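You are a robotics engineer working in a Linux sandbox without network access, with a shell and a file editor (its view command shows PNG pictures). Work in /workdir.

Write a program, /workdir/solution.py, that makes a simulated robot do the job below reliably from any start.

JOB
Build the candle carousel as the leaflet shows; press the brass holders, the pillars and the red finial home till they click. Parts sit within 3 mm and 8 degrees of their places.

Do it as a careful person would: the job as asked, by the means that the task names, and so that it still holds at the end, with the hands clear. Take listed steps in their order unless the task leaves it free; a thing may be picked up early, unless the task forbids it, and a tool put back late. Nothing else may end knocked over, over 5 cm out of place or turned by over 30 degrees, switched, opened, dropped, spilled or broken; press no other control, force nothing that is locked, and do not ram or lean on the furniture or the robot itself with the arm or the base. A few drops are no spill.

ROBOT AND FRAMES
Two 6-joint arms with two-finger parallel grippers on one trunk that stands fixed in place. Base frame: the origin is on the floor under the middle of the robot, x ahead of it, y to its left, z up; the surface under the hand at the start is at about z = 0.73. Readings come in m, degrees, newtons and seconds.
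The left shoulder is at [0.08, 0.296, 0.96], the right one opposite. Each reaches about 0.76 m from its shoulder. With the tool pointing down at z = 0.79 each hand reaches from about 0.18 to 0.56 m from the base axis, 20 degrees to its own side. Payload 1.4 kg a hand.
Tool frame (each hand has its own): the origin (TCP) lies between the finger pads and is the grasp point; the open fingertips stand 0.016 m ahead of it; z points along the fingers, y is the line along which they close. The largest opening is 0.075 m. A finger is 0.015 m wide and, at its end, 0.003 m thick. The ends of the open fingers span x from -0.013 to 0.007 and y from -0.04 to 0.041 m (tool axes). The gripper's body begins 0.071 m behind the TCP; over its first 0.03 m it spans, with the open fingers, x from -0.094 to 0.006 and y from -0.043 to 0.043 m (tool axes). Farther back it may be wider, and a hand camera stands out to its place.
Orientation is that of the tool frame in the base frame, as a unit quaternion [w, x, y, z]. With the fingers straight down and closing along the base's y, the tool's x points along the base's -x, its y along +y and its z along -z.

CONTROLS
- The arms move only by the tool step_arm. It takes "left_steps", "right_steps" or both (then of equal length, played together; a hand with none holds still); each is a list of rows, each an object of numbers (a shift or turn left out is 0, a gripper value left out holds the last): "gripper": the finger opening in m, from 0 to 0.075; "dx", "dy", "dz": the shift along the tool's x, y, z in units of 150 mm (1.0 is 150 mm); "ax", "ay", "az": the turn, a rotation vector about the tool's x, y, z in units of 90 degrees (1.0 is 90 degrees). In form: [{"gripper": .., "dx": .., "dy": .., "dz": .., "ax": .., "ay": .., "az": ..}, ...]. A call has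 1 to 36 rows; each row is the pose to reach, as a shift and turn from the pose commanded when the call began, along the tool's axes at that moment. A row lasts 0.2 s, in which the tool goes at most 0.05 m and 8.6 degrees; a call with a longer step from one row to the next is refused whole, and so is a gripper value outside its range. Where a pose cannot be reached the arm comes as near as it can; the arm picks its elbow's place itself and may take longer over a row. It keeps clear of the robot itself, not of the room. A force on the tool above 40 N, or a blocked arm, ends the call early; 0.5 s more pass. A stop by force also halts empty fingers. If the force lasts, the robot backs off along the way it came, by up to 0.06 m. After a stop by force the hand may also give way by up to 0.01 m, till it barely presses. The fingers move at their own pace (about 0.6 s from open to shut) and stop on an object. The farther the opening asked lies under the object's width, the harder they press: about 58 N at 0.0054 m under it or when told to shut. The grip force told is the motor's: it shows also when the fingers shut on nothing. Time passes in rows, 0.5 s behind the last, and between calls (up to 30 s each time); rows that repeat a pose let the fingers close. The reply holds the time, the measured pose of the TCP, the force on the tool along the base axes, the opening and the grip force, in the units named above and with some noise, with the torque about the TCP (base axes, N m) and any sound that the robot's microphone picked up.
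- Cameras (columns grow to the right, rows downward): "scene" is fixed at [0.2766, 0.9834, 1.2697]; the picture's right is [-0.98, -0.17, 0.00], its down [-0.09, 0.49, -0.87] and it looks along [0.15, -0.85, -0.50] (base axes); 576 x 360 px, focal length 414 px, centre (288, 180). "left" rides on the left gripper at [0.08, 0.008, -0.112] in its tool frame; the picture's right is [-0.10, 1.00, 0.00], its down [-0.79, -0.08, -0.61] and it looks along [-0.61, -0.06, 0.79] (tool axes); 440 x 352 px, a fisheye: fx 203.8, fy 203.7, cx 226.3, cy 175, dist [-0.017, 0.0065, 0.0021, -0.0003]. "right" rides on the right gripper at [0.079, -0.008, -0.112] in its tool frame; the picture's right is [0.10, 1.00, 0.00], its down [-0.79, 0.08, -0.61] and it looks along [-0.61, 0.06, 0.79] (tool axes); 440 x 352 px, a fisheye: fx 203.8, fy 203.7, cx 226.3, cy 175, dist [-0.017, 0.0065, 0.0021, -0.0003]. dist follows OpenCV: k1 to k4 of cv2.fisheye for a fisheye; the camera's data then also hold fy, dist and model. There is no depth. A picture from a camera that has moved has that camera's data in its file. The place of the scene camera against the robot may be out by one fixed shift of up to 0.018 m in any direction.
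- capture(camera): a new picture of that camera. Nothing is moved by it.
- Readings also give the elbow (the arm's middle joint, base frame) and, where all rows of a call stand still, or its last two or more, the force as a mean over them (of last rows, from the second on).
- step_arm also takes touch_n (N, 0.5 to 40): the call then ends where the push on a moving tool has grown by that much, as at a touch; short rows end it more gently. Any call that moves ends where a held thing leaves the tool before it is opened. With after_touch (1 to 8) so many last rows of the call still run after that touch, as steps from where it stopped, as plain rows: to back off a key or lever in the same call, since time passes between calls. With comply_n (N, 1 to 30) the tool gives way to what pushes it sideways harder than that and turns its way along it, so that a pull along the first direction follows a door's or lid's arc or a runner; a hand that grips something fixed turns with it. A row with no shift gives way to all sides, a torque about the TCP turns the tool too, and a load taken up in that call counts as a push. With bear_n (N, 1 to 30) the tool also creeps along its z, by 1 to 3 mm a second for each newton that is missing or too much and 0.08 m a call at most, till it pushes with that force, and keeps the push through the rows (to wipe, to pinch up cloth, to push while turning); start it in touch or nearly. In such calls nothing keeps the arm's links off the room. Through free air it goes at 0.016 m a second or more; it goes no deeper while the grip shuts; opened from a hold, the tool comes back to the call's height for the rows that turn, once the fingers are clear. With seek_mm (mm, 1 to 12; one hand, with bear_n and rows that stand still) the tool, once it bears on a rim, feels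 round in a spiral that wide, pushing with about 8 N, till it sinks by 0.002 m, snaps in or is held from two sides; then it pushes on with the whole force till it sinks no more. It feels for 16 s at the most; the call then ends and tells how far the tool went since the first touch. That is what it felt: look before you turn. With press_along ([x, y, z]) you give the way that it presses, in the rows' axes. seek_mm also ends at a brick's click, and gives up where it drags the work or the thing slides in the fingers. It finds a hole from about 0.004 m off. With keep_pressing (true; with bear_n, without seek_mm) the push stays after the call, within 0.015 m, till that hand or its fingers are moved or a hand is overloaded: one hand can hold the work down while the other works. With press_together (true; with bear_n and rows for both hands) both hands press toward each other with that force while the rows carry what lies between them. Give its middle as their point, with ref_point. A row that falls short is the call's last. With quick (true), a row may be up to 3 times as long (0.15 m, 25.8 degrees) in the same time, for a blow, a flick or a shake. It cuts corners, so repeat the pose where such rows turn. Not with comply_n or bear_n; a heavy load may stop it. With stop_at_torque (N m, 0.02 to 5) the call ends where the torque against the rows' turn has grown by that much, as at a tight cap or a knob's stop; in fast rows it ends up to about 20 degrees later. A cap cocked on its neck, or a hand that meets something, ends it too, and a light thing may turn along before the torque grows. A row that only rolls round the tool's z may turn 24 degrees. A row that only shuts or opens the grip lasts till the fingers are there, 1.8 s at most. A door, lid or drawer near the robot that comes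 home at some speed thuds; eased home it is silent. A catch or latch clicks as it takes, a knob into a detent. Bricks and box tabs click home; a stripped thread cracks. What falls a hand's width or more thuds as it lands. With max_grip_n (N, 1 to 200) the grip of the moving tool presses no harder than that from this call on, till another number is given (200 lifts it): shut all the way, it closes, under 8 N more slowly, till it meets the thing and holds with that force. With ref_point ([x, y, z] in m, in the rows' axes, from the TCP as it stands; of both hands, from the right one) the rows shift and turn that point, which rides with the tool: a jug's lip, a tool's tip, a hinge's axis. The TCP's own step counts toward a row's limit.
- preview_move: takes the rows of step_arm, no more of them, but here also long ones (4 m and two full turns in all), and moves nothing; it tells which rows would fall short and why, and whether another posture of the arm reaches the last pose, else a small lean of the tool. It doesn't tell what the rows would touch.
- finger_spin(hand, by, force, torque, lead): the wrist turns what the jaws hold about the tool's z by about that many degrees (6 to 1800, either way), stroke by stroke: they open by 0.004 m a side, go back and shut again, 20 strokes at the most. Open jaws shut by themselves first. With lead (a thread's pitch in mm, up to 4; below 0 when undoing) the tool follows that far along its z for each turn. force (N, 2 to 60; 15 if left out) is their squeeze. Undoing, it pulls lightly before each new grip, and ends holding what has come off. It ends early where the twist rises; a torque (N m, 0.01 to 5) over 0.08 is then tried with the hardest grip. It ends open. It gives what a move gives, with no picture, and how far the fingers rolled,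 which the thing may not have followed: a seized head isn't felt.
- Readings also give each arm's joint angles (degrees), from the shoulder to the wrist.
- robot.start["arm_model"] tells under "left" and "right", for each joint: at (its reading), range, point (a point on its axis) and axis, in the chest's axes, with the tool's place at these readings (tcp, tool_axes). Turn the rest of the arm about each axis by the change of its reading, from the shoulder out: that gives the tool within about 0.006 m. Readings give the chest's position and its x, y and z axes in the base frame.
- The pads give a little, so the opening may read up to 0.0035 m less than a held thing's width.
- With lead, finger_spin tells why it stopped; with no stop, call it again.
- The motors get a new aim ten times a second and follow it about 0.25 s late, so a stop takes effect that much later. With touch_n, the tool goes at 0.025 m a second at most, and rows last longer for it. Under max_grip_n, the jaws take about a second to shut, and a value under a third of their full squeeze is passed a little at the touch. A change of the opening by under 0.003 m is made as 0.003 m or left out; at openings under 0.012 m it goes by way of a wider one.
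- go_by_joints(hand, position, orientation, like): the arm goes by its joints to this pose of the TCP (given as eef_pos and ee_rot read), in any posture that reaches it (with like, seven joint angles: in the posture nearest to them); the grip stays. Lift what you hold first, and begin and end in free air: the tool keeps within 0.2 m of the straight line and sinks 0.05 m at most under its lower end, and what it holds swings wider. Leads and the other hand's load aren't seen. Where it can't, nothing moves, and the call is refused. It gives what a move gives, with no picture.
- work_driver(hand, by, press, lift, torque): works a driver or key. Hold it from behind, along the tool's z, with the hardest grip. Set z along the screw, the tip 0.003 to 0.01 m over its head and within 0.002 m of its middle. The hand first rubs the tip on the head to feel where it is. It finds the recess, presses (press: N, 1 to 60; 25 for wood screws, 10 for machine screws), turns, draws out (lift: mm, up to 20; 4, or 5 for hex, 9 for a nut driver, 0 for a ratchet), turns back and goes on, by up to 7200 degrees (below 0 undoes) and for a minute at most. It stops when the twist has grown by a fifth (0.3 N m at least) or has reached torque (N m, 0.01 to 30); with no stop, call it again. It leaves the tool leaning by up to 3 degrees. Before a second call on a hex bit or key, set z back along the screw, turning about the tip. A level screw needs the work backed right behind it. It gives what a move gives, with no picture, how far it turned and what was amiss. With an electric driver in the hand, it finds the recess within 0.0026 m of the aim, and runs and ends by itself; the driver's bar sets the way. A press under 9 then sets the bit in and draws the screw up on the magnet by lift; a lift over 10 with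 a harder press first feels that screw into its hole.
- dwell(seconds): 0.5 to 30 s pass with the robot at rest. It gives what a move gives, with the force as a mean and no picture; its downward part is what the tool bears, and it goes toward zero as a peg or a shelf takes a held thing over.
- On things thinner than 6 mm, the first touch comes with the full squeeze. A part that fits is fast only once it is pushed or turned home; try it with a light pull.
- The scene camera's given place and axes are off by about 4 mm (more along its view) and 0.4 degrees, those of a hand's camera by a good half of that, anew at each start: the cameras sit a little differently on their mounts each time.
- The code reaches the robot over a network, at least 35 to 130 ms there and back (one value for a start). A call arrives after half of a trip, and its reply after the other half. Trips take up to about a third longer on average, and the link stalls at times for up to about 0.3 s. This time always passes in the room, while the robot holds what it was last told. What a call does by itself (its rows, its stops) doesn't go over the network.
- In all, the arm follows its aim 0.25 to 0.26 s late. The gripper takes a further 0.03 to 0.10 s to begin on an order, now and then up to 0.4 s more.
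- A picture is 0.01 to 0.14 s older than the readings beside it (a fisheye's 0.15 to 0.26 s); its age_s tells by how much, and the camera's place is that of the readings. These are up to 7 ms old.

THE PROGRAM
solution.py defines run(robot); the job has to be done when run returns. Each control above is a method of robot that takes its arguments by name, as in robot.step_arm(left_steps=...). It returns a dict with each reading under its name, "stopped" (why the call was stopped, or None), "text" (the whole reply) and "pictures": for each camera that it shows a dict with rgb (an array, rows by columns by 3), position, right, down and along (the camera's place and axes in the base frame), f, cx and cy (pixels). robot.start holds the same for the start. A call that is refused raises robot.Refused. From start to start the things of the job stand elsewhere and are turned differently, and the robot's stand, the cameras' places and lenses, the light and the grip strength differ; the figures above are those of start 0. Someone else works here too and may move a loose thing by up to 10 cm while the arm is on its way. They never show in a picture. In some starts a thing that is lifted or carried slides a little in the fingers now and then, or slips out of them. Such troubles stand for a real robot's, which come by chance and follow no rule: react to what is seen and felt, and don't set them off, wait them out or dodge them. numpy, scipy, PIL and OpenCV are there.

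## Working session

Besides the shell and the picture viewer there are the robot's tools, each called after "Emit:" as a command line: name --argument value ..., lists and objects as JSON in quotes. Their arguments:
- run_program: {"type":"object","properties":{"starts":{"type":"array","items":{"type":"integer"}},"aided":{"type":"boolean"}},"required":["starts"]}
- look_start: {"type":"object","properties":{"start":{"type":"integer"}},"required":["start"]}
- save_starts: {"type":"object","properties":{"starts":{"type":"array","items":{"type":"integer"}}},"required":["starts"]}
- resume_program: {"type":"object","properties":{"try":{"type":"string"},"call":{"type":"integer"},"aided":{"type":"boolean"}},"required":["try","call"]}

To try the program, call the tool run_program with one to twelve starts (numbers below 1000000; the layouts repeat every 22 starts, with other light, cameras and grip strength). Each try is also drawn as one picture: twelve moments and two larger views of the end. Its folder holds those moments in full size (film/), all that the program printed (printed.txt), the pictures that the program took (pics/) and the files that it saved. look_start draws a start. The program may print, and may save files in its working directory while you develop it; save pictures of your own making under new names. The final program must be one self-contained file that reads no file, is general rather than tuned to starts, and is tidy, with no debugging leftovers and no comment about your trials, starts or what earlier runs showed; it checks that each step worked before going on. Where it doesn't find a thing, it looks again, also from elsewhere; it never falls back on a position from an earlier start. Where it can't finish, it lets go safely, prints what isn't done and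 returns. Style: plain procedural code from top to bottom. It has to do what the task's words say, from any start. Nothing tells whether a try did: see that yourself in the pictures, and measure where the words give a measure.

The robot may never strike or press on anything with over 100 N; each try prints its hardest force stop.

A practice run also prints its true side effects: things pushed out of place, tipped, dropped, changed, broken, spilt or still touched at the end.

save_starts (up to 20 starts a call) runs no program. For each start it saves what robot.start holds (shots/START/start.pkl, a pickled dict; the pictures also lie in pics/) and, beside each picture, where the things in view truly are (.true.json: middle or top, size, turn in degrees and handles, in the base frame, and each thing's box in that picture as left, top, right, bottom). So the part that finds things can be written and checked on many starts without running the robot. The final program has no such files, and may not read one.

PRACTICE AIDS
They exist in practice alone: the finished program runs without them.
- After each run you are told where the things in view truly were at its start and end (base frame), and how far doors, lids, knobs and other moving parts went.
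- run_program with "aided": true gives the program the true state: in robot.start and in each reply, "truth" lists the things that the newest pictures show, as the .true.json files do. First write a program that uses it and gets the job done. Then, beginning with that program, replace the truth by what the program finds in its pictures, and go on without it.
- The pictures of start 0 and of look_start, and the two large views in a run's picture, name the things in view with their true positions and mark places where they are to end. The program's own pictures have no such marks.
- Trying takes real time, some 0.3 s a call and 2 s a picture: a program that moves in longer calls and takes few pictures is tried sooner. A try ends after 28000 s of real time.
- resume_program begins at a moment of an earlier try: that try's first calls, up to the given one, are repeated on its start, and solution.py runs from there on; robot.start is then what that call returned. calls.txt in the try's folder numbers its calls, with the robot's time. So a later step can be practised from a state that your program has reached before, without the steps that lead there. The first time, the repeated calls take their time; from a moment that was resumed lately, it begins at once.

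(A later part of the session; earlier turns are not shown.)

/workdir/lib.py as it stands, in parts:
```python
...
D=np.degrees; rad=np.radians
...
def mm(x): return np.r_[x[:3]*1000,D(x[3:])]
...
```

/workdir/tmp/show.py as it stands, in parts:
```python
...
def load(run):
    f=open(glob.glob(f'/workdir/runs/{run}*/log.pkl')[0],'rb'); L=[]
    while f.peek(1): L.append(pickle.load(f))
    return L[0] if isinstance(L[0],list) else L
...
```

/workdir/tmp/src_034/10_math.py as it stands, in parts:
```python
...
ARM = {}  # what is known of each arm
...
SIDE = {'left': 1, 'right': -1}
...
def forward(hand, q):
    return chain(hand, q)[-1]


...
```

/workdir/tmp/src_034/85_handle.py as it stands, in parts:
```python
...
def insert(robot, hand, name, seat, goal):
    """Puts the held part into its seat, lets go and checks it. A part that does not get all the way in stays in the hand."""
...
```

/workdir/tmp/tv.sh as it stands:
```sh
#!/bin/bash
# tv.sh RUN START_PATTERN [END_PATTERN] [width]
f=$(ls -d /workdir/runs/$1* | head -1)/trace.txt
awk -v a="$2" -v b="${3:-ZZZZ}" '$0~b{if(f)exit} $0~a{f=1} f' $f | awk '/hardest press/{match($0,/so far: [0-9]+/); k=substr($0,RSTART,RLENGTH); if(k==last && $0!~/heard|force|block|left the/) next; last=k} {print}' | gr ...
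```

Emit:
run_program --starts '[156,157,160,161,164,165,166,168,170,171,172,175]'

```text
start 156: the program ran to its end; ended at 1764 s after 956 calls; force stops 0; side effects: none; picture: runs/034_start156/film.png
truly, at the start (base frame, m): carousel base middle [0.525, 0.07, 0.757], turned -90.0 degrees; small candle middle [0.38, -0.1, 0.774], turned -90.0 degrees; small candle middle [0.38, -0.16, 0.774], turned -90.0 degrees; small candle middle [0.38, -0.22, 0.774], turned -90.0 degrees; small candle middle [0.38, -0.28, 0.774], turned -90.0 degrees; white turntable middle [0.55, -0.26, 0.837], turned -90.0 degrees; wooden fir middle [0.5, -0.073, 0.772], turned -96.0 degrees; wooden fir middle [0.326, -0.193, 0.76], turned -176.0 degrees; wooden fir middle [0.497, -0.117, 0.772], turned 2.0 degrees; red crossbar middle [0.643, -0.17, 0.759], turned -90.0 degrees; fan wheel middle [0.565, 0.321, 0.757], turned 88.0 degrees; turned pillar middle [0.55, -0.095, 0.815], turned -90.0 degrees; turned pillar middle [0.55, -0.16, 0.815], turned -90.0 degrees; brass candle holder middle [0.308, 0.313, 0.744], turned -142.0 degrees; brass candle holder middle [0.379, 0.189, 0.756], turned 78.0 degrees; brass candle holder middle [0.363, -0.005, 0.756], turned 133.0 degrees
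truly, at the end (base frame, m): carousel base middle [0.525, 0.07, 0.757], turned -90.0 degrees; small candle middle [0.585, 0.132, 0.798], turned -81.0 degrees; small candle middle [0.463, 0.132, 0.799], turned -41.0 degrees; small candle middle [0.464, 0.01, 0.799], turned 122.0 degrees; small candle middle [0.586, 0.009, 0.799], turned -71.0 degrees; white turntable middle [0.525, 0.07, 0.841], turned 140.0 degrees; wooden fir middle [0.545, 0.094, 0.804], turned 166.0 degrees; wooden fir middle [0.494, 0.075, 0.804], turned -123.0 degrees; wooden fir middle [0.535, 0.041, 0.804], turned 145.0 degrees; red crossbar middle [0.525, 0.071, 0.883], turned -90.0 degrees; fan wheel middle [0.525, 0.071, 0.909], turned 49.0 degrees; turned pillar middle [0.525, 0.136, 0.821], turned -100.0 degrees; turned pillar middle [0.525, 0.004, 0.821], turned -73.0 degrees; brass candle holder middle [0.464, 0.131, 0.768], turned 37.0 degrees; brass candle holder middle [0.586, 0.01, 0.768], turned 48.0 degrees; brass candle holder middle [0.586, 0.132, 0.767], turned 115.0 degrees
seated 17 of 17; robot time 1764 cpu 220 wall 2481

start 157: the program ran to its end; ended at 1726 s after 972 calls; force stops 0; side effects: none; picture: runs/034_start157/film.png
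truly, at the start (base frame, m): carousel base middle [0.575, 0.12, 0.757], turned -90.0 degrees; small candle middle [0.43, -0.05, 0.774], turned -90.0 degrees; small candle middle [0.43, -0.11, 0.774], turned -90.0 degrees; small candle middle [0.43, -0.17, 0.774], turned -90.0 degrees; small candle middle [0.43, -0.23, 0.774], turned -90.0 degrees; white turntable middle [0.6, -0.21, 0.837], turned -90.0 degrees; wooden fir middle [0.473, -0.043, 0.772], turned -76.0 degrees; wooden fir middle [0.428, 0.149, 0.772], turned 166.0 degrees; wooden fir middle [0.39, -0.114, 0.772], turned 106.0 degrees; red crossbar middle [0.693, -0.12, 0.759], turned -90.0 degrees; fan wheel middle [0.61, 0.39, 0.757], turned -90.0 degrees; turned pillar middle [0.6, -0.045, 0.815], turned -90.0 degrees; turned pillar middle [0.6, -0.11, 0.815], turned -90.0 degrees; brass candle holder middle [0.481, 0.549, 0.744], turned 49.0 degrees; brass candle holder middle [0.404, 0.212, 0.756], turned 123.0 degrees; brass candle holder middle [0.392, 0.264, 0.756], turned 165.0 degrees
truly, at the end (base frame, m): carousel base middle [0.575, 0.12, 0.757], turned -90.0 degrees; small candle middle [0.635, 0.059, 0.799], turned -9.0 degrees; small candle middle [0.635, 0.181, 0.799], turned -141.0 degrees; small candle middle [0.513, 0.181, 0.799], turned -16.0 degrees; small candle middle [0.513, 0.058, 0.799], turned -139.0 degrees; white turntable middle [0.576, 0.121, 0.841], turned 139.0 degrees; wooden fir middle [0.546, 0.126, 0.805], turned -80.0 degrees; wooden fir middle [0.595, 0.144, 0.804], turned 19.0 degrees; wooden fir middle [0.585, 0.091, 0.804], turned -120.0 degrees; red crossbar middle [0.576, 0.121, 0.883], turned -90.0 degrees; fan wheel middle [0.577, 0.122, 0.909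], turned -118.0 degrees; turned pillar middle [0.575, 0.186, 0.821], turned -99.0 degrees; turned pillar middle [0.575, 0.054, 0.821], turned -100.0 degrees; brass candle holder middle [0.514, 0.181, 0.768], turned -160.0 degrees; brass candle holder middle [0.636, 0.181, 0.768], turned -178.0 degrees; brass candle holder middle [0.636, 0.059, 0.768], turned 90.0 degrees
seated 17 of 17; robot time 1726 cpu 192 wall 2438

start 160: the program ran to its end; ended at 2096 s after 1211 calls; force stops 0; side effects: none; picture: runs/034_start160/film.png
truly, at the start (base frame, m): carousel base middle [0.475, 0.07, 0.757], turned -90.0 degrees; small candle middle [0.33, -0.1, 0.774], turned -90.0 degrees; small candle middle [0.33, -0.16, 0.774], turned -90.0 degrees; small candle middle [0.33, -0.22, 0.774], turned -90.0 degrees; small candle middle [0.33, -0.28, 0.774], turned -90.0 degrees; white turntable middle [0.5, -0.26, 0.837], turned -90.0 degrees; wooden fir middle [0.277, -0.197, 0.76], turned 24.0 degrees; wooden fir middle [0.286, -0.026, 0.772], turned -75.0 degrees; wooden fir middle [0.455, -0.177, 0.772], turned -54.0 degrees; red crossbar middle [0.593, -0.17, 0.759], turned -90.0 degrees; fan wheel middle [0.561, 0.412, 0.757], turned 18.0 degrees; turned pillar middle [0.5, -0.095, 0.815], turned -90.0 degrees; turned pillar middle [0.5, -0.16, 0.815], turned -90.0 degrees; brass candle holder middle [0.294, 0.172, 0.756], turned 8.0 degrees; brass candle holder middle [0.3, 0.467, 0.756], turned -169.0 degrees; brass candle holder middle [0.379, 0.338, 0.756], turned -78.0 degrees
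truly, at the end (base frame, m): carousel base middle [0.474, 0.069, 0.757], turned -90.0 degrees; small candle middle [0.535, 0.13, 0.799], turned -48.0 degrees; small candle middle [0.413, 0.13, 0.799], turned -101.0 degrees; small candle middle [0.535, 0.008, 0.799], turned -92.0 degrees; small candle middle [0.413, 0.008, 0.799], turned 3.0 degrees; white turntable middle [0.474, 0.069, 0.841], turned 141.0 degrees; wooden fir middle [0.444, 0.074, 0.804], turned 153.0 degrees; wooden fir middle [0.493, 0.093, 0.804], turned -10.0 degrees; wooden fir middle [0.485, 0.04, 0.804], turned 9.0 degrees; red crossbar middle [0.475, 0.069, 0.883], turned -90.0 degrees; fan wheel middle [0.474, 0.069, 0.909], turned -15.0 degrees; turned pillar middle [0.474, 0.135, 0.821], turned -28.0 degrees; turned pillar middle [0.474, 0.003, 0.821], turned -82.0 degrees; brass candle holder middle [0.535, 0.008, 0.768], turned 80.0 degrees; brass candle holder middle [0.413, 0.008, 0.768], turned 77.0 degrees; brass candle holder middle [0.413, 0.13, 0.768], turned 172.0 degrees
seated 17 of 17; robot time 2096 cpu 266 wall 2934

start 161: the program ran to its end; ended at 1731 s after 960 calls; force stops 0; side effects: none; picture: runs/034_start161/film.png
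truly, at the start (base frame, m): carousel base middle [0.425, 0.07, 0.757], turned -90.0 degrees; small candle middle [0.28, -0.1, 0.774], turned -90.0 degrees; small candle middle [0.28, -0.16, 0.774], turned -90.0 degrees; small candle middle [0.28, -0.22, 0.774], turned -90.0 degrees; small candle middle [0.28, -0.28, 0.774], turned -90.0 degrees; white turntable middle [0.52, -0.385, 0.812], turned -156.0 degrees; wooden fir middle [0.283, 0.068, 0.772], turned 56.0 degrees; wooden fir middle [0.245, 0.004, 0.772], turned -116.0 degrees; wooden fir middle [0.317, -0.223, 0.772], turned -3.0 degrees; red crossbar middle [0.543, -0.17, 0.759], turned -90.0 degrees; fan wheel middle [0.474, 0.42, 0.757], turned 5.0 degrees; turned pillar middle [0.45, -0.095, 0.815], turned -90.0 degrees; turned pillar middle [0.45, -0.16, 0.815], turned -90.0 degrees; brass candle holder middle [0.206, 0.456, 0.744], turned -88.0 degrees; brass candle holder middle [0.264, 0.189, 0.756], turned 77.0 degrees; brass candle holder middle [0.328, 0.325, 0.756], turned -146.0 degrees
truly, at the end (base frame, m): carousel base middle [0.425, 0.07, 0.757], turned -90.0 degrees; small candle middle [0.485, 0.131, 0.799], turned -48.0 degrees; small candle middle [0.486, 0.009, 0.799], turned -29.0 degrees; small candle middle [0.363, 0.13, 0.799], turned -118.0 degrees; small candle middle [0.364, 0.008, 0.799], turned 53.0 degrees; white turntable middle [0.426, 0.07, 0.841], turned 35.0 degrees; wooden fir middle [0.438, 0.098, 0.804], turned -148.0 degrees; wooden fir middle [0.443, 0.045, 0.804], turned -122.0 degrees; wooden fir middle [0.395, 0.067, 0.805], turned -155.0 degrees; red crossbar middle [0.426, 0.07, 0.883], turned -90.0 degrees; fan wheel middle [0.427, 0.069, 0.909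], turned -43.0 degrees; turned pillar middle [0.425, 0.136, 0.821], turned -121.0 degrees; turned pillar middle [0.425, 0.004, 0.821], turned -69.0 degrees; brass candle holder middle [0.364, 0.13, 0.768], turned 110.0 degrees; brass candle holder middle [0.486, 0.009, 0.768], turned 56.0 degrees; brass candle holder middle [0.486, 0.131, 0.768], turned 92.0 degrees
seated 17 of 17; robot time 1731 cpu 235 wall 2319

start 164: the program ran to its end; ended at 1873 s after 1087 calls; force stops 0; side effects: none; picture: runs/034_start164/film.png
truly, at the start (base frame, m): carousel base middle [0.525, 0.02, 0.757], turned -90.0 degrees; small candle middle [0.38, -0.15, 0.774], turned -90.0 degrees; small candle middle [0.38, -0.21, 0.774], turned -90.0 degrees; small candle middle [0.38, -0.27, 0.774], turned -90.0 degrees; small candle middle [0.38, -0.33, 0.774], turned -90.0 degrees; white turntable middle [0.55, -0.31, 0.837], turned -90.0 degrees; wooden fir middle [0.346, 0.041, 0.772], turned -118.0 degrees; wooden fir middle [0.341, -0.345, 0.772], turned -37.0 degrees; wooden fir middle [0.517, -0.238, 0.753], turned 53.0 degrees; red crossbar middle [0.643, -0.22, 0.759], turned -90.0 degrees; fan wheel middle [0.588, 0.37, 0.757], turned 172.0 degrees; turned pillar middle [0.55, -0.145, 0.815], turned -90.0 degrees; turned pillar middle [0.55, -0.21, 0.815], turned -90.0 degrees; brass candle holder middle [0.426, 0.346, 0.755], turned -86.0 degrees; brass candle holder middle [0.339, 0.102, 0.756], turned 134.0 degrees; brass candle holder middle [0.353, 0.227, 0.755], turned 110.0 degrees
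truly, at the end (base frame, m): carousel base middle [0.524, 0.02, 0.757], turned -89.0 degrees; small candle middle [0.586, -0.04, 0.799], turned 15.0 degrees; small candle middle [0.583, 0.083, 0.799], turned -110.0 degrees; small candle middle [0.461, 0.079, 0.799], turned -19.0 degrees; small candle middle [0.464, -0.042, 0.799], turned 134.0 degrees; white turntable middle [0.524, 0.02, 0.841], turned 40.0 degrees; wooden fir middle [0.543, -0.004, 0.804], turned -170.0 degrees; wooden fir middle [0.535, 0.049, 0.804], turned 174.0 degrees; wooden fir middle [0.494, 0.014, 0.804], turned -178.0 degrees; red crossbar middle [0.524, 0.02, 0.883], turned -89.0 degrees; fan wheel middle [0.525, 0.02, 0.909], turned 133.0 degrees; turned pillar middle [0.522, 0.086, 0.821], turned -71.0 degrees; turned pillar middle [0.525, -0.046, 0.821], turned -72.0 degrees; brass candle holder middle [0.464, -0.042, 0.768], turned -113.0 degrees; brass candle holder middle [0.586, -0.04, 0.768], turned 73.0 degrees; brass candle holder middle [0.461, 0.08, 0.768], turned 180.0 degrees
seated 17 of 17; robot time 1873 cpu 208 wall 2836

start 165: the program ran to its end; ended at 1989 s after 1119 calls; force stops 0; side effects: none; picture: runs/034_start165/film.png
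truly, at the start (base frame, m): carousel base middle [0.425, 0.17, 0.757], turned -90.0 degrees; small candle middle [0.28, 0.0, 0.774], turned -90.0 degrees; small candle middle [0.28, -0.06, 0.774], turned -90.0 degrees; small candle middle [0.28, -0.12, 0.774], turned -90.0 degrees; small candle middle [0.28, -0.18, 0.774], turned -90.0 degrees; white turntable middle [0.509, -0.238, 0.823], turned 176.0 degrees; wooden fir middle [0.279, 0.269, 0.772], turned 95.0 degrees; wooden fir middle [0.241, 0.106, 0.772], turned 92.0 degrees; wooden fir middle [0.382, -0.059, 0.772], turned 155.0 degrees; red crossbar middle [0.543, -0.07, 0.759], turned -90.0 degrees; fan wheel middle [0.46, 0.44, 0.757], turned -90.0 degrees; turned pillar middle [0.45, 0.005, 0.815], turned -90.0 degrees; turned pillar middle [0.45, -0.06, 0.815], turned -90.0 degrees; brass candle holder middle [0.326, 0.523, 0.756], turned -42.0 degrees; brass candle holder middle [0.265, 0.582, 0.743], turned 1.0 degrees; brass candle holder middle [0.241, 0.518, 0.756], turned 58.0 degrees
truly, at the end (base frame, m): carousel base middle [0.424, 0.17, 0.757], turned -90.0 degrees; small candle middle [0.486, 0.109, 0.799], turned -50.0 degrees; small candle middle [0.486, 0.231, 0.799], turned -52.0 degrees; small candle middle [0.364, 0.109, 0.799], turned -109.0 degrees; small candle middle [0.362, 0.23, 0.799], turned -52.0 degrees; white turntable middle [0.424, 0.17, 0.841], turned 37.0 degrees; wooden fir middle [0.443, 0.146, 0.804], turned -48.0 degrees; wooden fir middle [0.436, 0.199, 0.804], turned -172.0 degrees; wooden fir middle [0.394, 0.166, 0.804], turned -23.0 degrees; red crossbar middle [0.425, 0.171, 0.883], turned -90.0 degrees; fan wheel middle [0.424, 0.17, 0.909], turned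 -130.0 degrees; turned pillar middle [0.425, 0.104, 0.821], turned -100.0 degrees; turned pillar middle [0.424, 0.236, 0.821], turned -53.0 degrees; brass candle holder middle [0.485, 0.231, 0.768], turned 50.0 degrees; brass candle holder middle [0.363, 0.23, 0.768], turned -164.0 degrees; brass candle holder middle [0.486, 0.109, 0.768], turned 173.0 degrees
seated 17 of 17; robot time 1989 cpu 235 wall 2966

start 166: the program ran to its end; ended at 1703 s after 935 calls; force stops 0; side effects: none; picture: runs/034_start166/film.png
truly, at the start (base frame, m): carousel base middle [0.525, 0.17, 0.757], turned -90.0 degrees; small candle middle [0.38, 0.0, 0.774], turned -90.0 degrees; small candle middle [0.38, -0.06, 0.774], turned -90.0 degrees; small candle middle [0.38, -0.12, 0.774], turned -90.0 degrees; small candle middle [0.38, -0.18, 0.774], turned -90.0 degrees; white turntable middle [0.554, -0.286, 0.812], turned 123.0 degrees; wooden fir middle [0.384, 0.119, 0.772], turned 9.0 degrees; wooden fir middle [0.54, -0.109, 0.772], turned -4.0 degrees; wooden fir middle [0.458, -0.15, 0.772], turned 3.0 degrees; red crossbar middle [0.643, -0.07, 0.759], turned -90.0 degrees; fan wheel middle [0.56, 0.44, 0.757], turned -90.0 degrees; turned pillar middle [0.55, 0.005, 0.815], turned -90.0 degrees; turned pillar middle [0.55, -0.06, 0.815], turned -90.0 degrees; brass candle holder middle [0.453, 0.568, 0.756], turned 108.0 degrees; brass candle holder middle [0.323, 0.503, 0.743], turned -85.0 degrees; brass candle holder middle [0.418, 0.404, 0.755], turned 56.0 degrees
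truly, at the end (base frame, m): carousel base middle [0.524, 0.17, 0.757], turned -90.0 degrees; small candle middle [0.585, 0.231, 0.799], turned -62.0 degrees; small candle middle [0.463, 0.231, 0.799], turned -43.0 degrees; small candle middle [0.585, 0.109, 0.799], turned 13.0 degrees; small candle middle [0.463, 0.109, 0.8], turned -38.0 degrees; white turntable middle [0.524, 0.17, 0.841], turned -89.0 degrees; wooden fir middle [0.54, 0.144, 0.804], turned 126.0 degrees; wooden fir middle [0.494, 0.169, 0.804], turned 77.0 degrees; wooden fir middle [0.539, 0.198, 0.804], turned -17.0 degrees; red crossbar middle [0.525, 0.171, 0.883], turned -90.0 degrees; fan wheel middle [0.524, 0.17, 0.909], turned -125.0 degrees; turned pillar middle [0.524, 0.104, 0.821], turned -77.0 degrees; turned pillar middle [0.524, 0.236, 0.821], turned -21.0 degrees; brass candle holder middle [0.585, 0.231, 0.768], turned 67.0 degrees; brass candle holder middle [0.463, 0.231, 0.768], turned -56.0 degrees; brass candle holder middle [0.463, 0.109, 0.769], turned 21.0 degrees
seated 17 of 17; robot time 1703 cpu 195 wall 2410

start 168: the program ran to its end; ended at 1958 s after 1045 calls; force stops 0; side effects: none; picture: runs/034_start168/film.png
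truly, at the start (base frame, m): carousel base middle [0.525, 0.02, 0.757], turned -90.0 degrees; small candle middle [0.38, -0.15, 0.774], turned -90.0 degrees; small candle middle [0.38, -0.21, 0.774], turned -90.0 degrees; small candle middle [0.38, -0.27, 0.774], turned -90.0 degrees; small candle middle [0.38, -0.33, 0.774], turned -90.0 degrees; white turntable middle [0.553, -0.434, 0.812], turned 77.0 degrees; wooden fir middle [0.417, -0.141, 0.772], turned -159.0 degrees; wooden fir middle [0.38, 0.026, 0.772], turned -124.0 degrees; wooden fir middle [0.446, -0.309, 0.772], turned 118.0 degrees; red crossbar middle [0.643, -0.22, 0.759], turned -90.0 degrees; fan wheel middle [0.565, 0.335, 0.757], turned -7.0 degrees; turned pillar middle [0.55, -0.145, 0.815], turned -90.0 degrees; turned pillar middle [0.55, -0.21, 0.815], turned -90.0 degrees; brass candle holder middle [0.433, 0.384, 0.756], turned -171.0 degrees; brass candle holder middle [0.306, 0.186, 0.744], turned 79.0 degrees; brass candle holder middle [0.363, 0.137, 0.756], turned 157.0 degrees
truly, at the end (base frame, m): carousel base middle [0.522, 0.018, 0.757], turned -88.0 degrees; small candle middle [0.581, 0.082, 0.799], turned -107.0 degrees; small candle middle [0.459, 0.076, 0.799], turned -26.0 degrees; small candle middle [0.464, -0.045, 0.798], turned -35.0 degrees; small candle middle [0.586, -0.041, 0.799], turned -56.0 degrees; white turntable middle [0.522, 0.018, 0.841], turned -86.0 degrees; wooden fir middle [0.492, 0.015, 0.804], turned -159.0 degrees; wooden fir middle [0.539, -0.007, 0.804], turned -17.0 degrees; wooden fir middle [0.536, 0.046, 0.804], turned -72.0 degrees; red crossbar middle [0.523, 0.019, 0.883], turned -88.0 degrees; fan wheel middle [0.522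, 0.018, 0.909], turned -40.0 degrees; turned pillar middle [0.52, 0.084, 0.821], turned -90.0 degrees; turned pillar middle [0.525, -0.048, 0.821], turned -72.0 degrees; brass candle holder middle [0.581, 0.082, 0.768], turned -176.0 degrees; brass candle holder middle [0.459, 0.076, 0.768], turned -174.0 degrees; brass candle holder middle [0.586, -0.04, 0.768], turned 134.0 degrees
seated 17 of 17; robot time 1958 cpu 226 wall 2683

start 170: the program ran to its end; ended at 1984 s after 1106 calls; force stops 0; side effects: none; picture: runs/034_start170/film.png
truly, at the start (base frame, m): carousel base middle [0.475, 0.17, 0.757], turned -90.0 degrees; small candle middle [0.33, 0.0, 0.774], turned -90.0 degrees; small candle middle [0.33, -0.06, 0.774], turned -90.0 degrees; small candle middle [0.33, -0.12, 0.774], turned -90.0 degrees; small candle middle [0.33, -0.18, 0.774], turned -90.0 degrees; white turntable middle [0.5, -0.16, 0.837], turned -90.0 degrees; wooden fir middle [0.293, -0.066, 0.772], turned -79.0 degrees; wooden fir middle [0.431, -0.059, 0.772], turned 127.0 degrees; wooden fir middle [0.286, -0.179, 0.772], turned -66.0 degrees; red crossbar middle [0.593, -0.07, 0.759], turned -90.0 degrees; fan wheel middle [0.51, 0.44, 0.757], turned -90.0 degrees; turned pillar middle [0.5, 0.005, 0.815], turned -90.0 degrees; turned pillar middle [0.5, -0.06, 0.815], turned -90.0 degrees; brass candle holder middle [0.408, 0.595, 0.744], turned 50.0 degrees; brass candle holder middle [0.272, 0.372, 0.743], turned -138.0 degrees; brass candle holder middle [0.337, 0.561, 0.756], turned 140.0 degrees
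truly, at the end (base frame, m): carousel base middle [0.524, 0.214, 0.757], turned -89.0 degrees; small candle middle [0.584, 0.276, 0.799], turned -29.0 degrees; small candle middle [0.586, 0.154, 0.799], turned -48.0 degrees; small candle middle [0.462, 0.274, 0.799], turned 54.0 degrees; small candle middle [0.464, 0.152, 0.798], turned -26.0 degrees; white turntable middle [0.524, 0.214, 0.841], turned 147.0 degrees; wooden fir middle [0.541, 0.24, 0.804], turned 16.0 degrees; wooden fir middle [0.493, 0.215, 0.804], turned 134.0 degrees; wooden fir middle [0.537, 0.186, 0.804], turned 127.0 degrees; red crossbar middle [0.524, 0.214, 0.883], turned -89.0 degrees; fan wheel middle [0.523, 0.214, 0.909], turned -122.0 degrees; turned pillar middle [0.523, 0.28, 0.821], turned -71.0 degrees; turned pillar middle [0.525, 0.148, 0.821], turned -67.0 degrees; brass candle holder middle [0.462, 0.274, 0.768], turned -174.0 degrees; brass candle holder middle [0.586, 0.154, 0.768], turned 29.0 degrees; brass candle holder middle [0.464, 0.152, 0.767], turned 121.0 degrees
seated 17 of 17; robot time 1984 cpu 261 wall 2953

start 171: the program ran to its end; ended at 1663 s after 917 calls; force stops 0; side effects: none; picture: runs/034_start171/film.png
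truly, at the start (base frame, m): carousel base middle [0.525, 0.12, 0.757], turned -90.0 degrees; small candle middle [0.38, -0.05, 0.774], turned -90.0 degrees; small candle middle [0.38, -0.11, 0.774], turned -90.0 degrees; small candle middle [0.38, -0.17, 0.774], turned -90.0 degrees; small candle middle [0.38, -0.23, 0.774], turned -90.0 degrees; white turntable middle [0.605, -0.341, 0.812], turned 142.0 degrees; wooden fir middle [0.502, -0.078, 0.772], turned 131.0 degrees; wooden fir middle [0.44, -0.267, 0.772], turned 42.0 degrees; wooden fir middle [0.375, -0.275, 0.772], turned -15.0 degrees; red crossbar middle [0.643, -0.12, 0.759], turned -90.0 degrees; fan wheel middle [0.574, 0.465, 0.757], turned 64.0 degrees; turned pillar middle [0.55, -0.045, 0.815], turned -90.0 degrees; turned pillar middle [0.55, -0.11, 0.815], turned -90.0 degrees; brass candle holder middle [0.362, 0.451, 0.755], turned -46.0 degrees; brass candle holder middle [0.352, 0.519, 0.756], turned 127.0 degrees; brass candle holder middle [0.365, 0.19, 0.756], turned -44.0 degrees
truly, at the end (base frame, m): carousel base middle [0.525, 0.121, 0.757], turned -90.0 degrees; small candle middle [0.586, 0.181, 0.798], turned -52.0 degrees; small candle middle [0.463, 0.06, 0.799], turned -122.0 degrees; small candle middle [0.464, 0.182, 0.799], turned -19.0 degrees; small candle middle [0.585, 0.059, 0.798], turned -90.0 degrees; white turntable middle [0.526, 0.12, 0.841], turned 28.0 degrees; wooden fir middle [0.541, 0.147, 0.804], turned 53.0 degrees; wooden fir middle [0.54, 0.093, 0.804], turned 143.0 degrees; wooden fir middle [0.495, 0.121, 0.805], turned -46.0 degrees; red crossbar middle [0.525, 0.121, 0.883], turned -90.0 degrees; fan wheel middle [0.527, 0.121, 0.909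], turned 27.0 degrees; turned pillar middle [0.525, 0.187, 0.821], turned -39.0 degrees; turned pillar middle [0.524, 0.055, 0.821], turned -70.0 degrees; brass candle holder middle [0.464, 0.182, 0.768], turned -143.0 degrees; brass candle holder middle [0.585, 0.059, 0.767], turned 129.0 degrees; brass candle holder middle [0.586, 0.181, 0.767], turned -106.0 degrees
seated 17 of 17; robot time 1663 cpu 184 wall 2383

start 172: the program ran to its end; ended at 1830 s after 1025 calls; force stops 0; side effects: none; picture: runs/034_start172/film.png
truly, at the start (base frame, m): carousel base middle [0.525, 0.12, 0.757], turned -90.0 degrees; small candle middle [0.38, -0.05, 0.774], turned -90.0 degrees; small candle middle [0.38, -0.11, 0.774], turned -90.0 degrees; small candle middle [0.38, -0.17, 0.774], turned -90.0 degrees; small candle middle [0.38, -0.23, 0.774], turned -90.0 degrees; white turntable middle [0.556, -0.305, 0.812], turned 173.0 degrees; wooden fir middle [0.382, 0.06, 0.772], turned -156.0 degrees; wooden fir middle [0.499, -0.105, 0.772], turned 145.0 degrees; wooden fir middle [0.364, 0.003, 0.772], turned -53.0 degrees; red crossbar middle [0.643, -0.12, 0.759], turned -90.0 degrees; fan wheel middle [0.56, 0.39, 0.757], turned -90.0 degrees; turned pillar middle [0.55, -0.045, 0.815], turned -90.0 degrees; turned pillar middle [0.55, -0.11, 0.815], turned -90.0 degrees; brass candle holder middle [0.353, 0.451, 0.756], turned -137.0 degrees; brass candle holder middle [0.301, 0.286, 0.744], turned 105.0 degrees; brass candle holder middle [0.441, 0.348, 0.756], turned 95.0 degrees
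truly, at the end (base frame, m): carousel base middle [0.525, 0.12, 0.757], turned -90.0 degrees; small candle middle [0.673, 0.223, 0.749], turned 57.0 degrees; small candle middle [0.585, 0.181, 0.799], turned -51.0 degrees; small candle middle [0.585, 0.059, 0.799], turned 10.0 degrees; small candle middle [0.462, 0.181, 0.799], turned 3.0 degrees; white turntable middle [0.525, 0.12, 0.841], turned 31.0 degrees; wooden fir middle [0.54, 0.092, 0.804], turned -4.0 degrees; wooden fir middle [0.493, 0.119, 0.804], turned -153.0 degrees; wooden fir middle [0.54, 0.147, 0.804], turned 8.0 degrees; red crossbar middle [0.643, -0.12, 0.759], turned -90.0 degrees; fan wheel middle [0.56, 0.39, 0.757], turned -90.0 degrees; turned pillar middle [0.524, 0.186, 0.821], turned -99.0 degrees; turned pillar middle [0.525, 0.054, 0.821], turned -69.0 degrees; brass candle holder middle [0.585, 0.181, 0.768], turned -145.0 degrees; brass candle holder middle [0.464, 0.059, 0.768], turned -99.0 degrees; brass candle holder middle [0.463, 0.181, 0.768], turned -56.0 degrees
Stuck at the candle step. Not in place: fan, crossbar, candle 0, finial
seated 13 of 17; robot time 1830 cpu 362 wall 2783

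start 175: the program ran to its end; ended at 1744 s after 943 calls; force stops 0; side effects: none; picture: runs/034_start175/film.png
truly, at the start (base frame, m): carousel base middle [0.475, 0.07, 0.757], turned -90.0 degrees; small candle middle [0.33, -0.1, 0.774], turned -90.0 degrees; small candle middle [0.33, -0.16, 0.774], turned -90.0 degrees; small candle middle [0.33, -0.22, 0.774], turned -90.0 degrees; small candle middle [0.33, -0.28, 0.774], turned -90.0 degrees; white turntable middle [0.538, -0.378, 0.812], turned -75.0 degrees; wooden fir middle [0.299, -0.326, 0.772], turned -161.0 degrees; wooden fir middle [0.322, 0.033, 0.772], turned 141.0 degrees; wooden fir middle [0.29, -0.019, 0.772], turned -18.0 degrees; red crossbar middle [0.593, -0.17, 0.759], turned -90.0 degrees; fan wheel middle [0.51, 0.34, 0.757], turned -90.0 degrees; turned pillar middle [0.5, -0.095, 0.815], turned -90.0 degrees; turned pillar middle [0.5, -0.16, 0.815], turned -90.0 degrees; brass candle holder middle [0.371, 0.408, 0.755], turned -52.0 degrees; brass candle holder middle [0.368, 0.33, 0.755], turned 67.0 degrees; brass candle holder middle [0.421, 0.501, 0.744], turned 3.0 degrees
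truly, at the end (base frame, m): carousel base middle [0.474, 0.07, 0.757], turned -90.0 degrees; small candle middle [0.535, 0.131, 0.799], turned -39.0 degrees; small candle middle [0.413, 0.131, 0.799], turned -112.0 degrees; small candle middle [0.535, 0.009, 0.799], turned -88.0 degrees; small candle middle [0.413, 0.009, 0.799], turned 103.0 degrees; white turntable middle [0.474, 0.07, 0.841], turned 169.0 degrees; wooden fir middle [0.445, 0.059, 0.804], turned -179.0 degrees; wooden fir middle [0.497, 0.049, 0.804], turned 124.0 degrees; wooden fir middle [0.48, 0.101, 0.804], turned 79.0 degrees; red crossbar middle [0.475, 0.071, 0.883], turned 90.0 degrees; fan wheel middle [0.475, 0.07, 0.909], turned -132.0 degrees; turned pillar middle [0.475, 0.136, 0.821], turned -18.0 degrees; turned pillar middle [0.474, 0.004, 0.821], turned -69.0 degrees; brass candle holder middle [0.413, 0.131, 0.768], turned -13.0 degrees; brass candle holder middle [0.535, 0.009, 0.768], turned 35.0 degrees; brass candle holder middle [0.413, 0.009, 0.768], turned -74.0 degrees
seated 17 of 17; robot time 1744 cpu 203 wall 2391
```

```bash
cd /workdir; tmp/tv.sh 034_start172 "CANDLE" "ZZZ" 140 | grep -v "aimed" | awk '/LOST/&&!f{f=NR} {a[NR]=$0} END{for(i=f-14;i<f+16;i++)print a[i]}'; echo; grep -n "BASE" -B3 -A3 runs/034_start170/trace.txt | tr -s ' ' | cut -c1-140; grep -E "LOST|MISSED|put away|hold changed|left the tool|force on the tool|thud|where is" runs/034_*/trace.txt | tr -s ' ' | cut -c6-120 | head -30
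```

```text
1369/200 carry candle 0 cost 1.2 to seat
1386/202 examine candle 0 2 lead 0.89 t3:0.70+0.36 t3:0.69+0.37 t1:0.47+0.33 t2:0.45+0.30
1386/202 measure 0.67 off [ 0.2 -0.2 46.3] tilt [-3.3 1.5] F [-3. 0. -1.] TT 
1395/204 measure 0.64 off [ 4.3 -0.9 18.6] tilt [0.4 0.1] F [ 2. -0. 0.] TT 
1409/204 pushed 4 N reads [-0. -0.1 0.7] F [-5. 1. 2.]
1410/206 measure 0.70 off [ 0.4 -0.5 8.8] tilt [ 3.3 -0.4] F [-1. 0. 0.] TT 
1415/206 pushed 3 N reads [-0. -0.6 -2.8] F [ 0. -0. 10.]
1416/208 measure 0.67 off [ 7.9 -2.3 20.4] tilt [0.1 0.4] F [ 2. -0. 1.] TT 
1422/208 pushed 5 N reads [ 8.4 -2.6 11.9] F [ 2. -0. 16.]
1424/210 measure 0.70 off [12.9 -3.6 21.7] tilt [-2.9 1. ] F [ 2. -0. -1.] TT 
1430/210 pushed 7 N reads [ 9.1 -2.6 13.4] F [-3. 0. 16.]
1431/212 measure 0.67 off [11.2 -3.1 17.3] tilt [-3.2 1.1] F [ 1. -0. 0.] TT 
1437/214 SEATED? candle 0 click False share 0.04 0.01 off [-0. 0.2 -0.1] tilt [-0. 0.2]
1446/216 SEATED? candle 0 click False share 0.05 off [-0.1 0.2 -0.1] tilt [-0.2 0.3]
1446/216 LOST candle 0 [61. 61. 24.] t0 h136
1466/218 examine candle 0 2 lead 0.14 t92:0.71+0.49 t91:0.56+0.50 t0:0.11+0.29
1466/218 CANDLE candle 1 [61. 61. 24.] cost 1.0
1466/218 plan candle 1 [-145. -230. 0.] t0 h0 cost 1.0 left lean 21/0 at [-0. 0. 48.]
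1476/219 examine candle 1 1 lead 1.20 t0:0.84+0.73
1481/220 at candle 1 share 0.78 cover 0.74 [ 0.4 -0.6 -0.3 0.1 0.1 -0. ] miss [ 0.59 1.61 -2.03]
1490/221 examine candle 1 1 lead 1.26 t1:0.86+0.80 t2:0.81+0.79 t5:0.74+0.84 t9:0.74+0.80
1490/221 held candle 1 opening 12.9 share 0.83 moved [-2.8 -0.3 1.3 0.3 -1.3 -0.1] lean 21/0 at [-0. 0. 50.]
1490/221 carry candle 1 cost 1.1 to seat
1507/223 examine candle 1 2 lead 0.85 t3:0.69+0.33 t1:0.62+0.30 t2:0.57+0.29 t1:0.49+0.27
1507/223 measure 0.62 off [-2.6 -1.1 45.6] tilt [1.5 0.7] F [-1. 2. 1.] TT 
1513/225 measure 0.66 off [ 1.3 0.4 19.6] tilt [-1.2 -0.4] F [ 6. -2. 0.] TT 
1525/225 pushed 4 N reads [-1.5 0. -1.1] F [ 1. -0. 1.]
1526/227 measure 0.70 off [-1.3 -0.8 0.2] tilt [ 2.1 -0.5] F [ 1. -1. -1.] TT 
1532/229 SEATED? candle 1 click False share 0.78 off [-0.1 0. -0.3] tilt [-0.2 0. ]
1532/229 CANDLE candle 2 [ 61. -61. 24.] cost 1.7

27- 98/9 carry holder 3 cost 0.5 to seat
28- 115/10 look left fit 0.28 innov [ 0.1 -2.3 -1. -0.4 0.4 -0.1] base [ 0.7 -0.4 0.1]
29- 115/11 look right fit 0.25 innov [ 2. -3.9 -5.7 -0.2 0.8 0.1] base [ 2.4 1.1 -0.2]
30: 115/11 BASE share 0.07 -> 0.32 [48.4 40.4 0. -0. 0. 1. ]
31- 115/11 examine holder 3 2 lead 0.64 t2:0.45+0.38 t1:0.41+0.38 t1:0.39+0.37 t0:0.29+0.34
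32- 115/11 examine holder 3 2 lead 0.11 t3:0.46+0.39 t12:0.38+0.38 t6:0.39+0.35 t120:0.35+0.38
33- 115/11 measure 0.41 off [-46.3 -42.1 38.5] tilt [-2.6 0.6] F [ 0. -1. 0.] TT 
034_start160/trace.txt: 946/133 hold changed lean 40/1 at [-1. 0. 25.]
034_start160/trace.txt: 961/135 hold changed lean 40/0 at [-1. 0. 24.]
034_start160/trace.txt: 976/137 hold changed lean 41/0 at [-0. 0. 24.]
034_start160/trace.txt: 976/137 put away fir 0 True
034_start160/trace.txt:1006/140 LOST fir 1 [ -19. -247. -0.] t0 h-163
034_start160/trace.txt:1061/147 hold changed lean 42/-0 at [-1. 0. 26.]
034_start160/trace.txt:1078/149 hold changed lean 42/-0 at [-2. 0. 27.]
034_start160/trace.txt:1098/151 hold changed lean 43/-0 at [-2. 0. 27.]
034_start160/trace.txt:1117/153 hold changed lean 41/-0 at [-1. 0. 27.]
034_start160/trace.txt:1117/153 put away fir 1 True
034_start160/trace.txt:1138/155 LOST fir 1 [ 45. 164. 7.] t10 h-48
034_start170/trace.txt: 115/11 hold changed lean -1/-2 at [ 0. 0. 27.]
034_start170/trace.txt: 134/13 hold changed lean -1/1 at [-0. -0. 26.]
034_start172/trace.txt:1446/216 LOST candle 0 [61. 61. 24.] t0 h136
```

```bash
cd /workdir && python - <<'E'
import sys,pickle,glob; sys.path.insert(0,'/workdir/tmp')
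from show import *
np.set_printoptions(precision=1,suppress=True,linewidth=200)
for h in SIDE: ARM[h]=dict(error=np.zeros(20))
for m in pickle.load(open('/workdir/runs/034_start172/moves.pkl','rb')):
    if 1400<=m['t']<=1424: print('%.0f'%m['t'],m['hand'],m['tags'][:2],'q',np.degrees(m['q1']),'aim',np.degrees(m['Q'][-1]),forward(m['hand'],m['q1'])[:3,3]*1000,m['F'])
E
python tmp/show.py 034_start172 4 45 3.2 204:candle_0 206:candle_0 208:candle_0 210:candle_0 205:candle_0 207:candle_0 209:candle_0 211:candle_0
```

```text
1401 left ['nudge', 'settle'] q [-13.7  69.5  28.3  66.8  -3.7  -2.1] aim [-13.8  69.   28.1  65.8  -3.7  -2.9] [586.1 180.6 835.5] [ 2.  -0.7 -0.3]
1402 left ['nudge', 'settle'] q [-13.7  69.4  28.3  66.9  -3.7  -2. ] aim [-13.7  69.2  28.1  66.9  -3.7  -2.1] [586.  181.3 836.2] [-3.4  1.  -1.3]
1404 left ['nudge', 'settle'] q [-13.6  69.5  27.5  67.3  -3.6  -2.2] aim [-13.7  69.2  28.1  67.   -3.7  -2.9] [587.5 181.3 839.5] [ 1.8 -1.3  0. ]
1409 left ['push', 'enter'] q [-13.7  72.7  25.5  67.7  -3.6  -2.1] aim [-13.6  73.9  28.1  67.9  -3.6  -2.2] [585.6 180.4 819.6] [-4.8  0.8  2.5]
1410 left ['relax', 'push'] q [-13.7  73.1  22.5  70.   -3.6  -2. ] aim [-13.7  71.3  25.3  67.6  -3.6  -2.1] [586.4 181.  829.4] [-1.9  0.5  0.7]
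1415 left ['push', 'lower'] q [-13.7  71.4  28.6  65.4  -3.5  -2. ] aim [-13.7  73.1  32.1  63.9  -3.6  -2. ] [586.3 180.4 817.3] [ 0.3 -0.3  9.9]
1416 left ['relax', 'push'] q [-13.7  71.6  23.2  68.9  -3.5  -2. ] aim [-13.7  70.1  28.4  65.3  -3.5  -2. ] [591.6 179.4 839.8] [ 0.5 -0.6  0. ]
1422 left ['push', 'lower'] q [-13.7  67.6  33.4  61.7  -3.4  -2.1] aim [-13.7  72.1  37.   60.2  -3.5  -2. ] [591.8 179.  830. ] [ 1.5 -0.3 16.1]
1424 left ['relax', 'push'] q [-13.7  67.9  31.5  62.2  -3.4  -2. ] aim [-13.7  66.3  33.2  61.6  -3.4  -2.1] [596.9 178.  837.4] [0.7 0.5 0.5]
```

View /workdir/tmp/a.png

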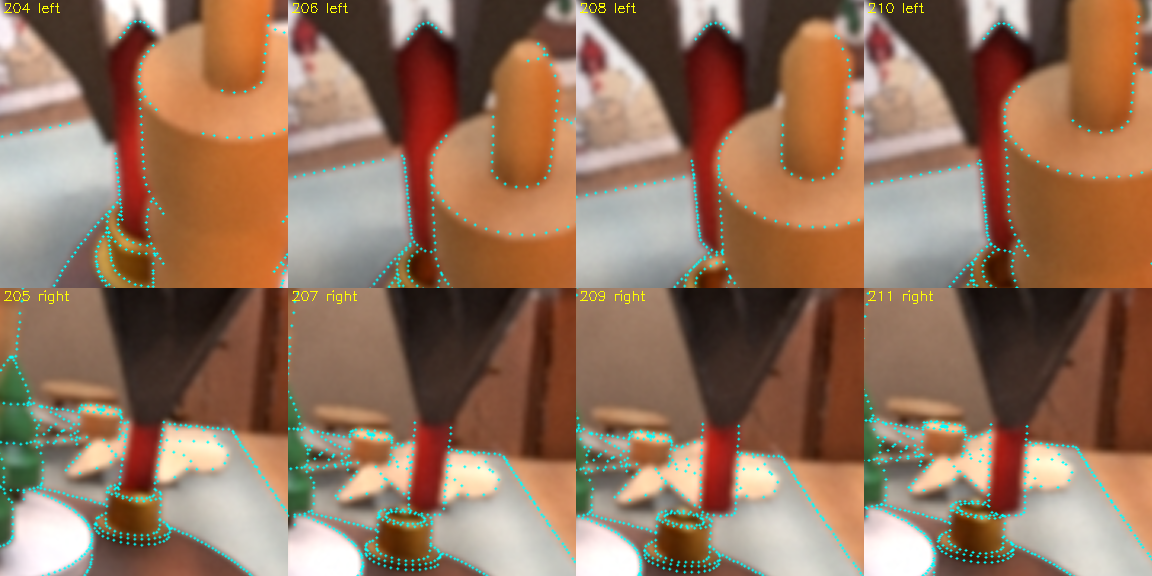

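```bash
cd /workdir; cat > tmp/j1.py <<'E'
import sys,pickle,glob; sys.path.insert(0,'/workdir/tmp')
from show import *
np.set_printoptions(precision=1,suppress=True,linewidth=200)
L=load('034_start172')
for i in (199,201,203,205):
    a=L[i]['arm']['left']; print(i,'true',D(a['true']),'read',D(a['q']),'err',D(a['error'][:6]),a['error'][6:9]*1000,a['error'][9:14]*100,mm(a['error'][14:]))
for h in SIDE: ARM[h]=dict(error=np.zeros(20))
rows=[]
for f in sorted(glob.glob('/workdir/runs/03[1-4]*/moves.pkl')):
    for m in pickle.load(open(f,'rb')):
        if m['tags'][0]=='relax':
            dz=(forward(m['hand'],m['q1'])-forward(m['hand'],m['q0']))[:3,3]*1000
            rows.append((D(m['q0'][2]),dz[2],D(m['q1'][2]-m['Q'][-1][2]),m['tags'][2]=='press',f.split('/')[3],m['t'],m['load']))
R=np.array([r[:4] for r in rows],float)
for lo,hi in ((0,30),(30,35),(35,40),(40,45),(45,50),(50,60),(60,180)):
    s=R[(R[:,0]>=lo)&(R[:,0]<hi)&(R[:,3]==0)]
    if len(s): print(lo,hi,len(s),'rise pct',np.percentile(s[:,1],[5,50,95,100]),'j3-aim',np.percentile(s[:,2],[0,5,50,95,100]))
for r in sorted([r for r in rows if not r[3]],key=lambda r:-r[1])[:14]: print('%.0f rise %.1f %.1f'%r[:3],r[4:])
E
python tmp/j1.py
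```

```text
199 true [-48.2  41.3  82.   35.1   1.    2.7] read [-47.6  41.1  81.7  36.9  -0.9   3.6] err [-0.5 -0.1  0.3 -2.1  2.5 -1.2] [-1.4 26.8  1.7] [ 0.4 -1.2 -1.9 -0.5 -9. ] [-0.1  0.3 -1.   0.1  0.1 -0.1]
201 true [-14.2  59.6  41.8  57.9  -1.1  -3.4] read [-13.4  60.5  40.2  60.7  -2.9  -2.4] err [-0.5 -0.1  0.3 -2.1  2.5 -1.2] [-1.5 26.8  1.7] [ 0.4 -1.2 -1.9 -0.5 -9. ] [-0.3 -0.3  0.6  0.2 -0.4 -0.1]
203 true [-14.4  72.7  21.8  68.2  -1.6  -3.5] read [-13.9  70.8  25.3  68.4  -3.8  -2.2] err [-0.5 -0.2  0.4 -2.2  2.5 -1.2] [-1.3 26.8  1.8] [ 0.4 -1.2 -2.1 -0.5 -8.9] [ 1.5 -1.8 -1.4 -0.1  0.   0. ]
205 true [-14.3  77.7  13.8  72.4  -1.4  -3.2] read [-13.7  73.   22.5  70.   -3.6  -2. ] err [-0.5 -0.2  0.4 -2.2  2.5 -1.2] [-1.2 26.8  1.8] [ 0.4 -1.2 -2.1 -0.4 -8.9] [ 1.9 -1.2 -3.1 -0.1  0.2  0. ]
0 30 6 rise pct [ 1.7  9.  19.7 22.5] j3-aim [-5.2 -4.6 -2.   0.2  0.6]
30 35 14 rise pct [1.7 3.5 9.4 9.4] j3-aim [-1.7 -1.3  0.   1.4  1.9]
35 40 10 rise pct [1.5 3.  5.9 6.9] j3-aim [-1.1 -0.7  0.2  0.7  0.7]
40 45 38 rise pct [1.2 3.1 5.1 6. ] j3-aim [-0.7 -0.3  0.   0.5  1.2]
45 50 57 rise pct [1.1 2.3 4.7 7.6] j3-aim [-0.6 -0.3  0.1  0.5  0.6]
50 60 304 rise pct [1.  2.4 4.1 8. ] j3-aim [-0.8 -0.1  0.1  0.4  0.6]
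60 180 1009 rise pct [0.5 1.9 4.  6.6] j3-aim [-1.2 -0.1  0.1  0.3  0.6]
29 rise 22.5 -5.2 ('034_start172', 1416.3, ['candle'])
26 rise 11.3 -2.9 ('034_start170', 1459.3, ['candle'])
26 rise 9.8 -2.8 ('034_start172', 1409.9, ['candle'])
34 rise 9.4 -0.8 ('032_start122', 1425.1, ['candle'])
33 rise 9.4 0.1 ('034_start166', 1177.8, ['candle'])
26 rise 8.2 -1.1 ('032_start119', 1864.4, ['crossbar'])
50 rise 8.0 -0.8 ('032_start129', 1542.5, ['candle'])
49 rise 7.6 -0.6 ('032_start129', 1548.6, ['candle'])
51 rise 7.6 -0.8 ('033_start147', 1370.0, ['candle'])
33 rise 7.3 -1.7 ('034_start172', 1423.9, ['candle'])
37 rise 6.9 -1.1 ('033_start135', 2095.1, ['fan'])
35 rise 6.6 -0.1 ('032_start122', 1418.6, ['candle'])
63 rise 6.6 -1.2 ('032_start122', 804.5, ['turntable'])
74 rise 6.4 0.2 ('031_start90', 125.4, ['holder'])
```

```bash
cd /workdir && tmp/tv.sh 034_start160 "FIR fir 0" "CANDLE" 135 | grep -v "aimed\|pushed\|examine.* 2 lead\| at fir" | head -48; grep -c "left the tool" runs/029*/trace.txt runs/03*/trace.txt | grep -v ":0"
```

```text
 878/124 FIR fir 0 [16. 27. 27.] cost 1.4
 878/124 plan fir 0 [ -20. -247. -0.] t0 h-122 cost 1.4 right lean 42/-0 at [-1. -2. 26.]
 895/125 examine fir 0 1 lead 0.53 t0:0.72+-0.38
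 909/127 examine fir 0 1 lead 0.52 t1:0.63+-0.21 t1:0.60+-0.21 t2:0.59+-0.21 t1:0.58+-0.21
 909/127 held fir 0 opening 24.5 share 0.59 moved [ 0.1 -0.5 -0.5 0.9 0.4 -0.9] lean 41/1 at [-2. -0. 25.]
 909/127 carry fir 0 cost 1.3 to seat
 926/129 measure 0.52 off [-1.3 -0.7 30.3] tilt [1. 2.7] F [-3. -1. 1.] TT [-0.2 -1.6] 
 931/131 measure 0.55 off [ 0.8 -55.4 11.5] tilt [0.2 0.1] F [-3. -3. 0.] TT [-0.1 -1.5] 
 931/131 out of reach [39. 45. 86. 12. 17. 25.] lean 40/1 at [-1. 0. 24.]
 940/131 carry fir 0 cost 1.3 to seat
 946/133 measure 0.52 off [ 0.5 -56. 26.7] tilt [-0. 0.] F [ 2. 2. -1.] TT [-0.2 -1.4] 
 946/133 hold changed lean 40/1 at [-1. 0. 25.]
 955/133 carry fir 0 cost 1.3 to seat
 961/135 measure 0.49 off [ 0.8 -55.4 26.9] tilt [ 0.6 -0.4] F [ 2. 4. -0.] TT [-0.2 -1.4] 
 961/135 hold changed lean 40/0 at [-1. 0. 24.]
 969/135 carry fir 0 cost 1.3 to seat
 976/137 measure 0.49 off [ -0.4 -55.7 29.5] tilt [ 1. -0.3] F [ 1. 1. -2.] TT [-0.2 -1.4] 
 976/137 hold changed lean 41/0 at [-0. 0. 24.]
 976/137 put away fir 0 True
 981/138 examine fir 0 1 lead 0.83 t20:0.67+0.32 t21:0.67+0.32 t20:0.66+0.31 t20:0.63+0.31
 993/138 laid fir 0 [-136. -61. 12.] t19 h24
 993/139 examine fir 0 1 lead 0.23 t90:0.51+0.56 t102:0.51+0.42 t90:0.36+0.42 t88:0.33+0.45
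 993/139 hole at -10
 993/139 FIR fir 1 [ 16. -27. 27.] cost 1.2
 993/139 plan fir 1 [ -19. -247. -0.] t0 h-163 cost 1.2 right lean 42/-0 at [-1. -2. 26.]
1006/140 examine fir 1 1 lead -0.42 t0:0.06+-0.97
1006/140 LOST fir 1 [ -19. -247. -0.] t0 h-163
1016/142 hole at -10
1016/142 FIR fir 1 [ 16. -27. 27.] cost 2.0
1016/142 plan fir 1 [-198. -267. -12.] t0 h76 cost 2.0 left lean 42/-0 at [-0. 2. 26.]
1034/143 examine fir 1 3 lead 0.57 t0:0.63+0.68 t0:0.60+0.68 t100:0.22+0.35 t90:0.19+0.16
1048/145 examine fir 1 1 lead 0.63 t1:0.58+0.11 t1:0.56+0.09 t1:0.55+0.10 t2:0.55+0.09
1048/145 held fir 1 opening 24.1 share 0.55 moved [-1.2 -0.1 -0. 0.1 -1.5 -0.1] lean 41/-1 at [-2. 0. 27.]
1048/145 carry fir 1 cost 1.1 to seat
1061/147 measure 0.49 off [-3.1 53.5 36.3] tilt [ 0.9 -1.1] F [-2. 0. 1.] TT [-0.6 -1.7] 
1061/147 hold changed lean 42/-0 at [-1. 0. 26.]
1070/147 carry fir 1 cost 1.1 to seat
1078/149 measure 0.46 off [ 1.6 52.5 30. ] tilt [ 0.1 -1.1] F [-0. 1. 2.] TT [-0.5 -1.7] 
1078/149 hold changed lean 42/-0 at [-2. 0. 27.]
1090/149 carry fir 1 cost 1.2 to seat
1098/151 measure 0.48 off [ 2.1 53.8 29.1] tilt [-0.3 -0.5] F [ 2. -1. -1.] TT [-0.5 -1.7] 
1098/151 hold changed lean 43/-0 at [-2. 0. 27.]
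1108/151 carry fir 1 cost 1.2 to seat
1117/153 measure 0.47 off [ 3.6 52.2 31.3] tilt [0.5 1.4] F [ 2. -1. -1.] TT [-0.4 -1.6] 
1117/153 hold changed lean 41/-0 at [-1. 0. 27.]
1117/153 put away fir 1 True
1128/154 examine fir 1 1 lead 0.72 t9:0.59+0.24 t10:0.55+0.24 t8:0.55+0.24 t10:0.54+0.23
1138/154 laid fir 1 [ 45. 164. 7.] t10 h-48
runs/029_start44/trace.txt:1
runs/029_start59/trace.txt:1
runs/029_start60/trace.txt:3
runs/030_start69/trace.txt:1
runs/030_start70/trace.txt:1
runs/030_start75/trace.txt:1
runs/031_start93/trace.txt:1
runs/031_start94/trace.txt:2
runs/032_start121/trace.txt:3
runs/032_start129/trace.txt:1
```

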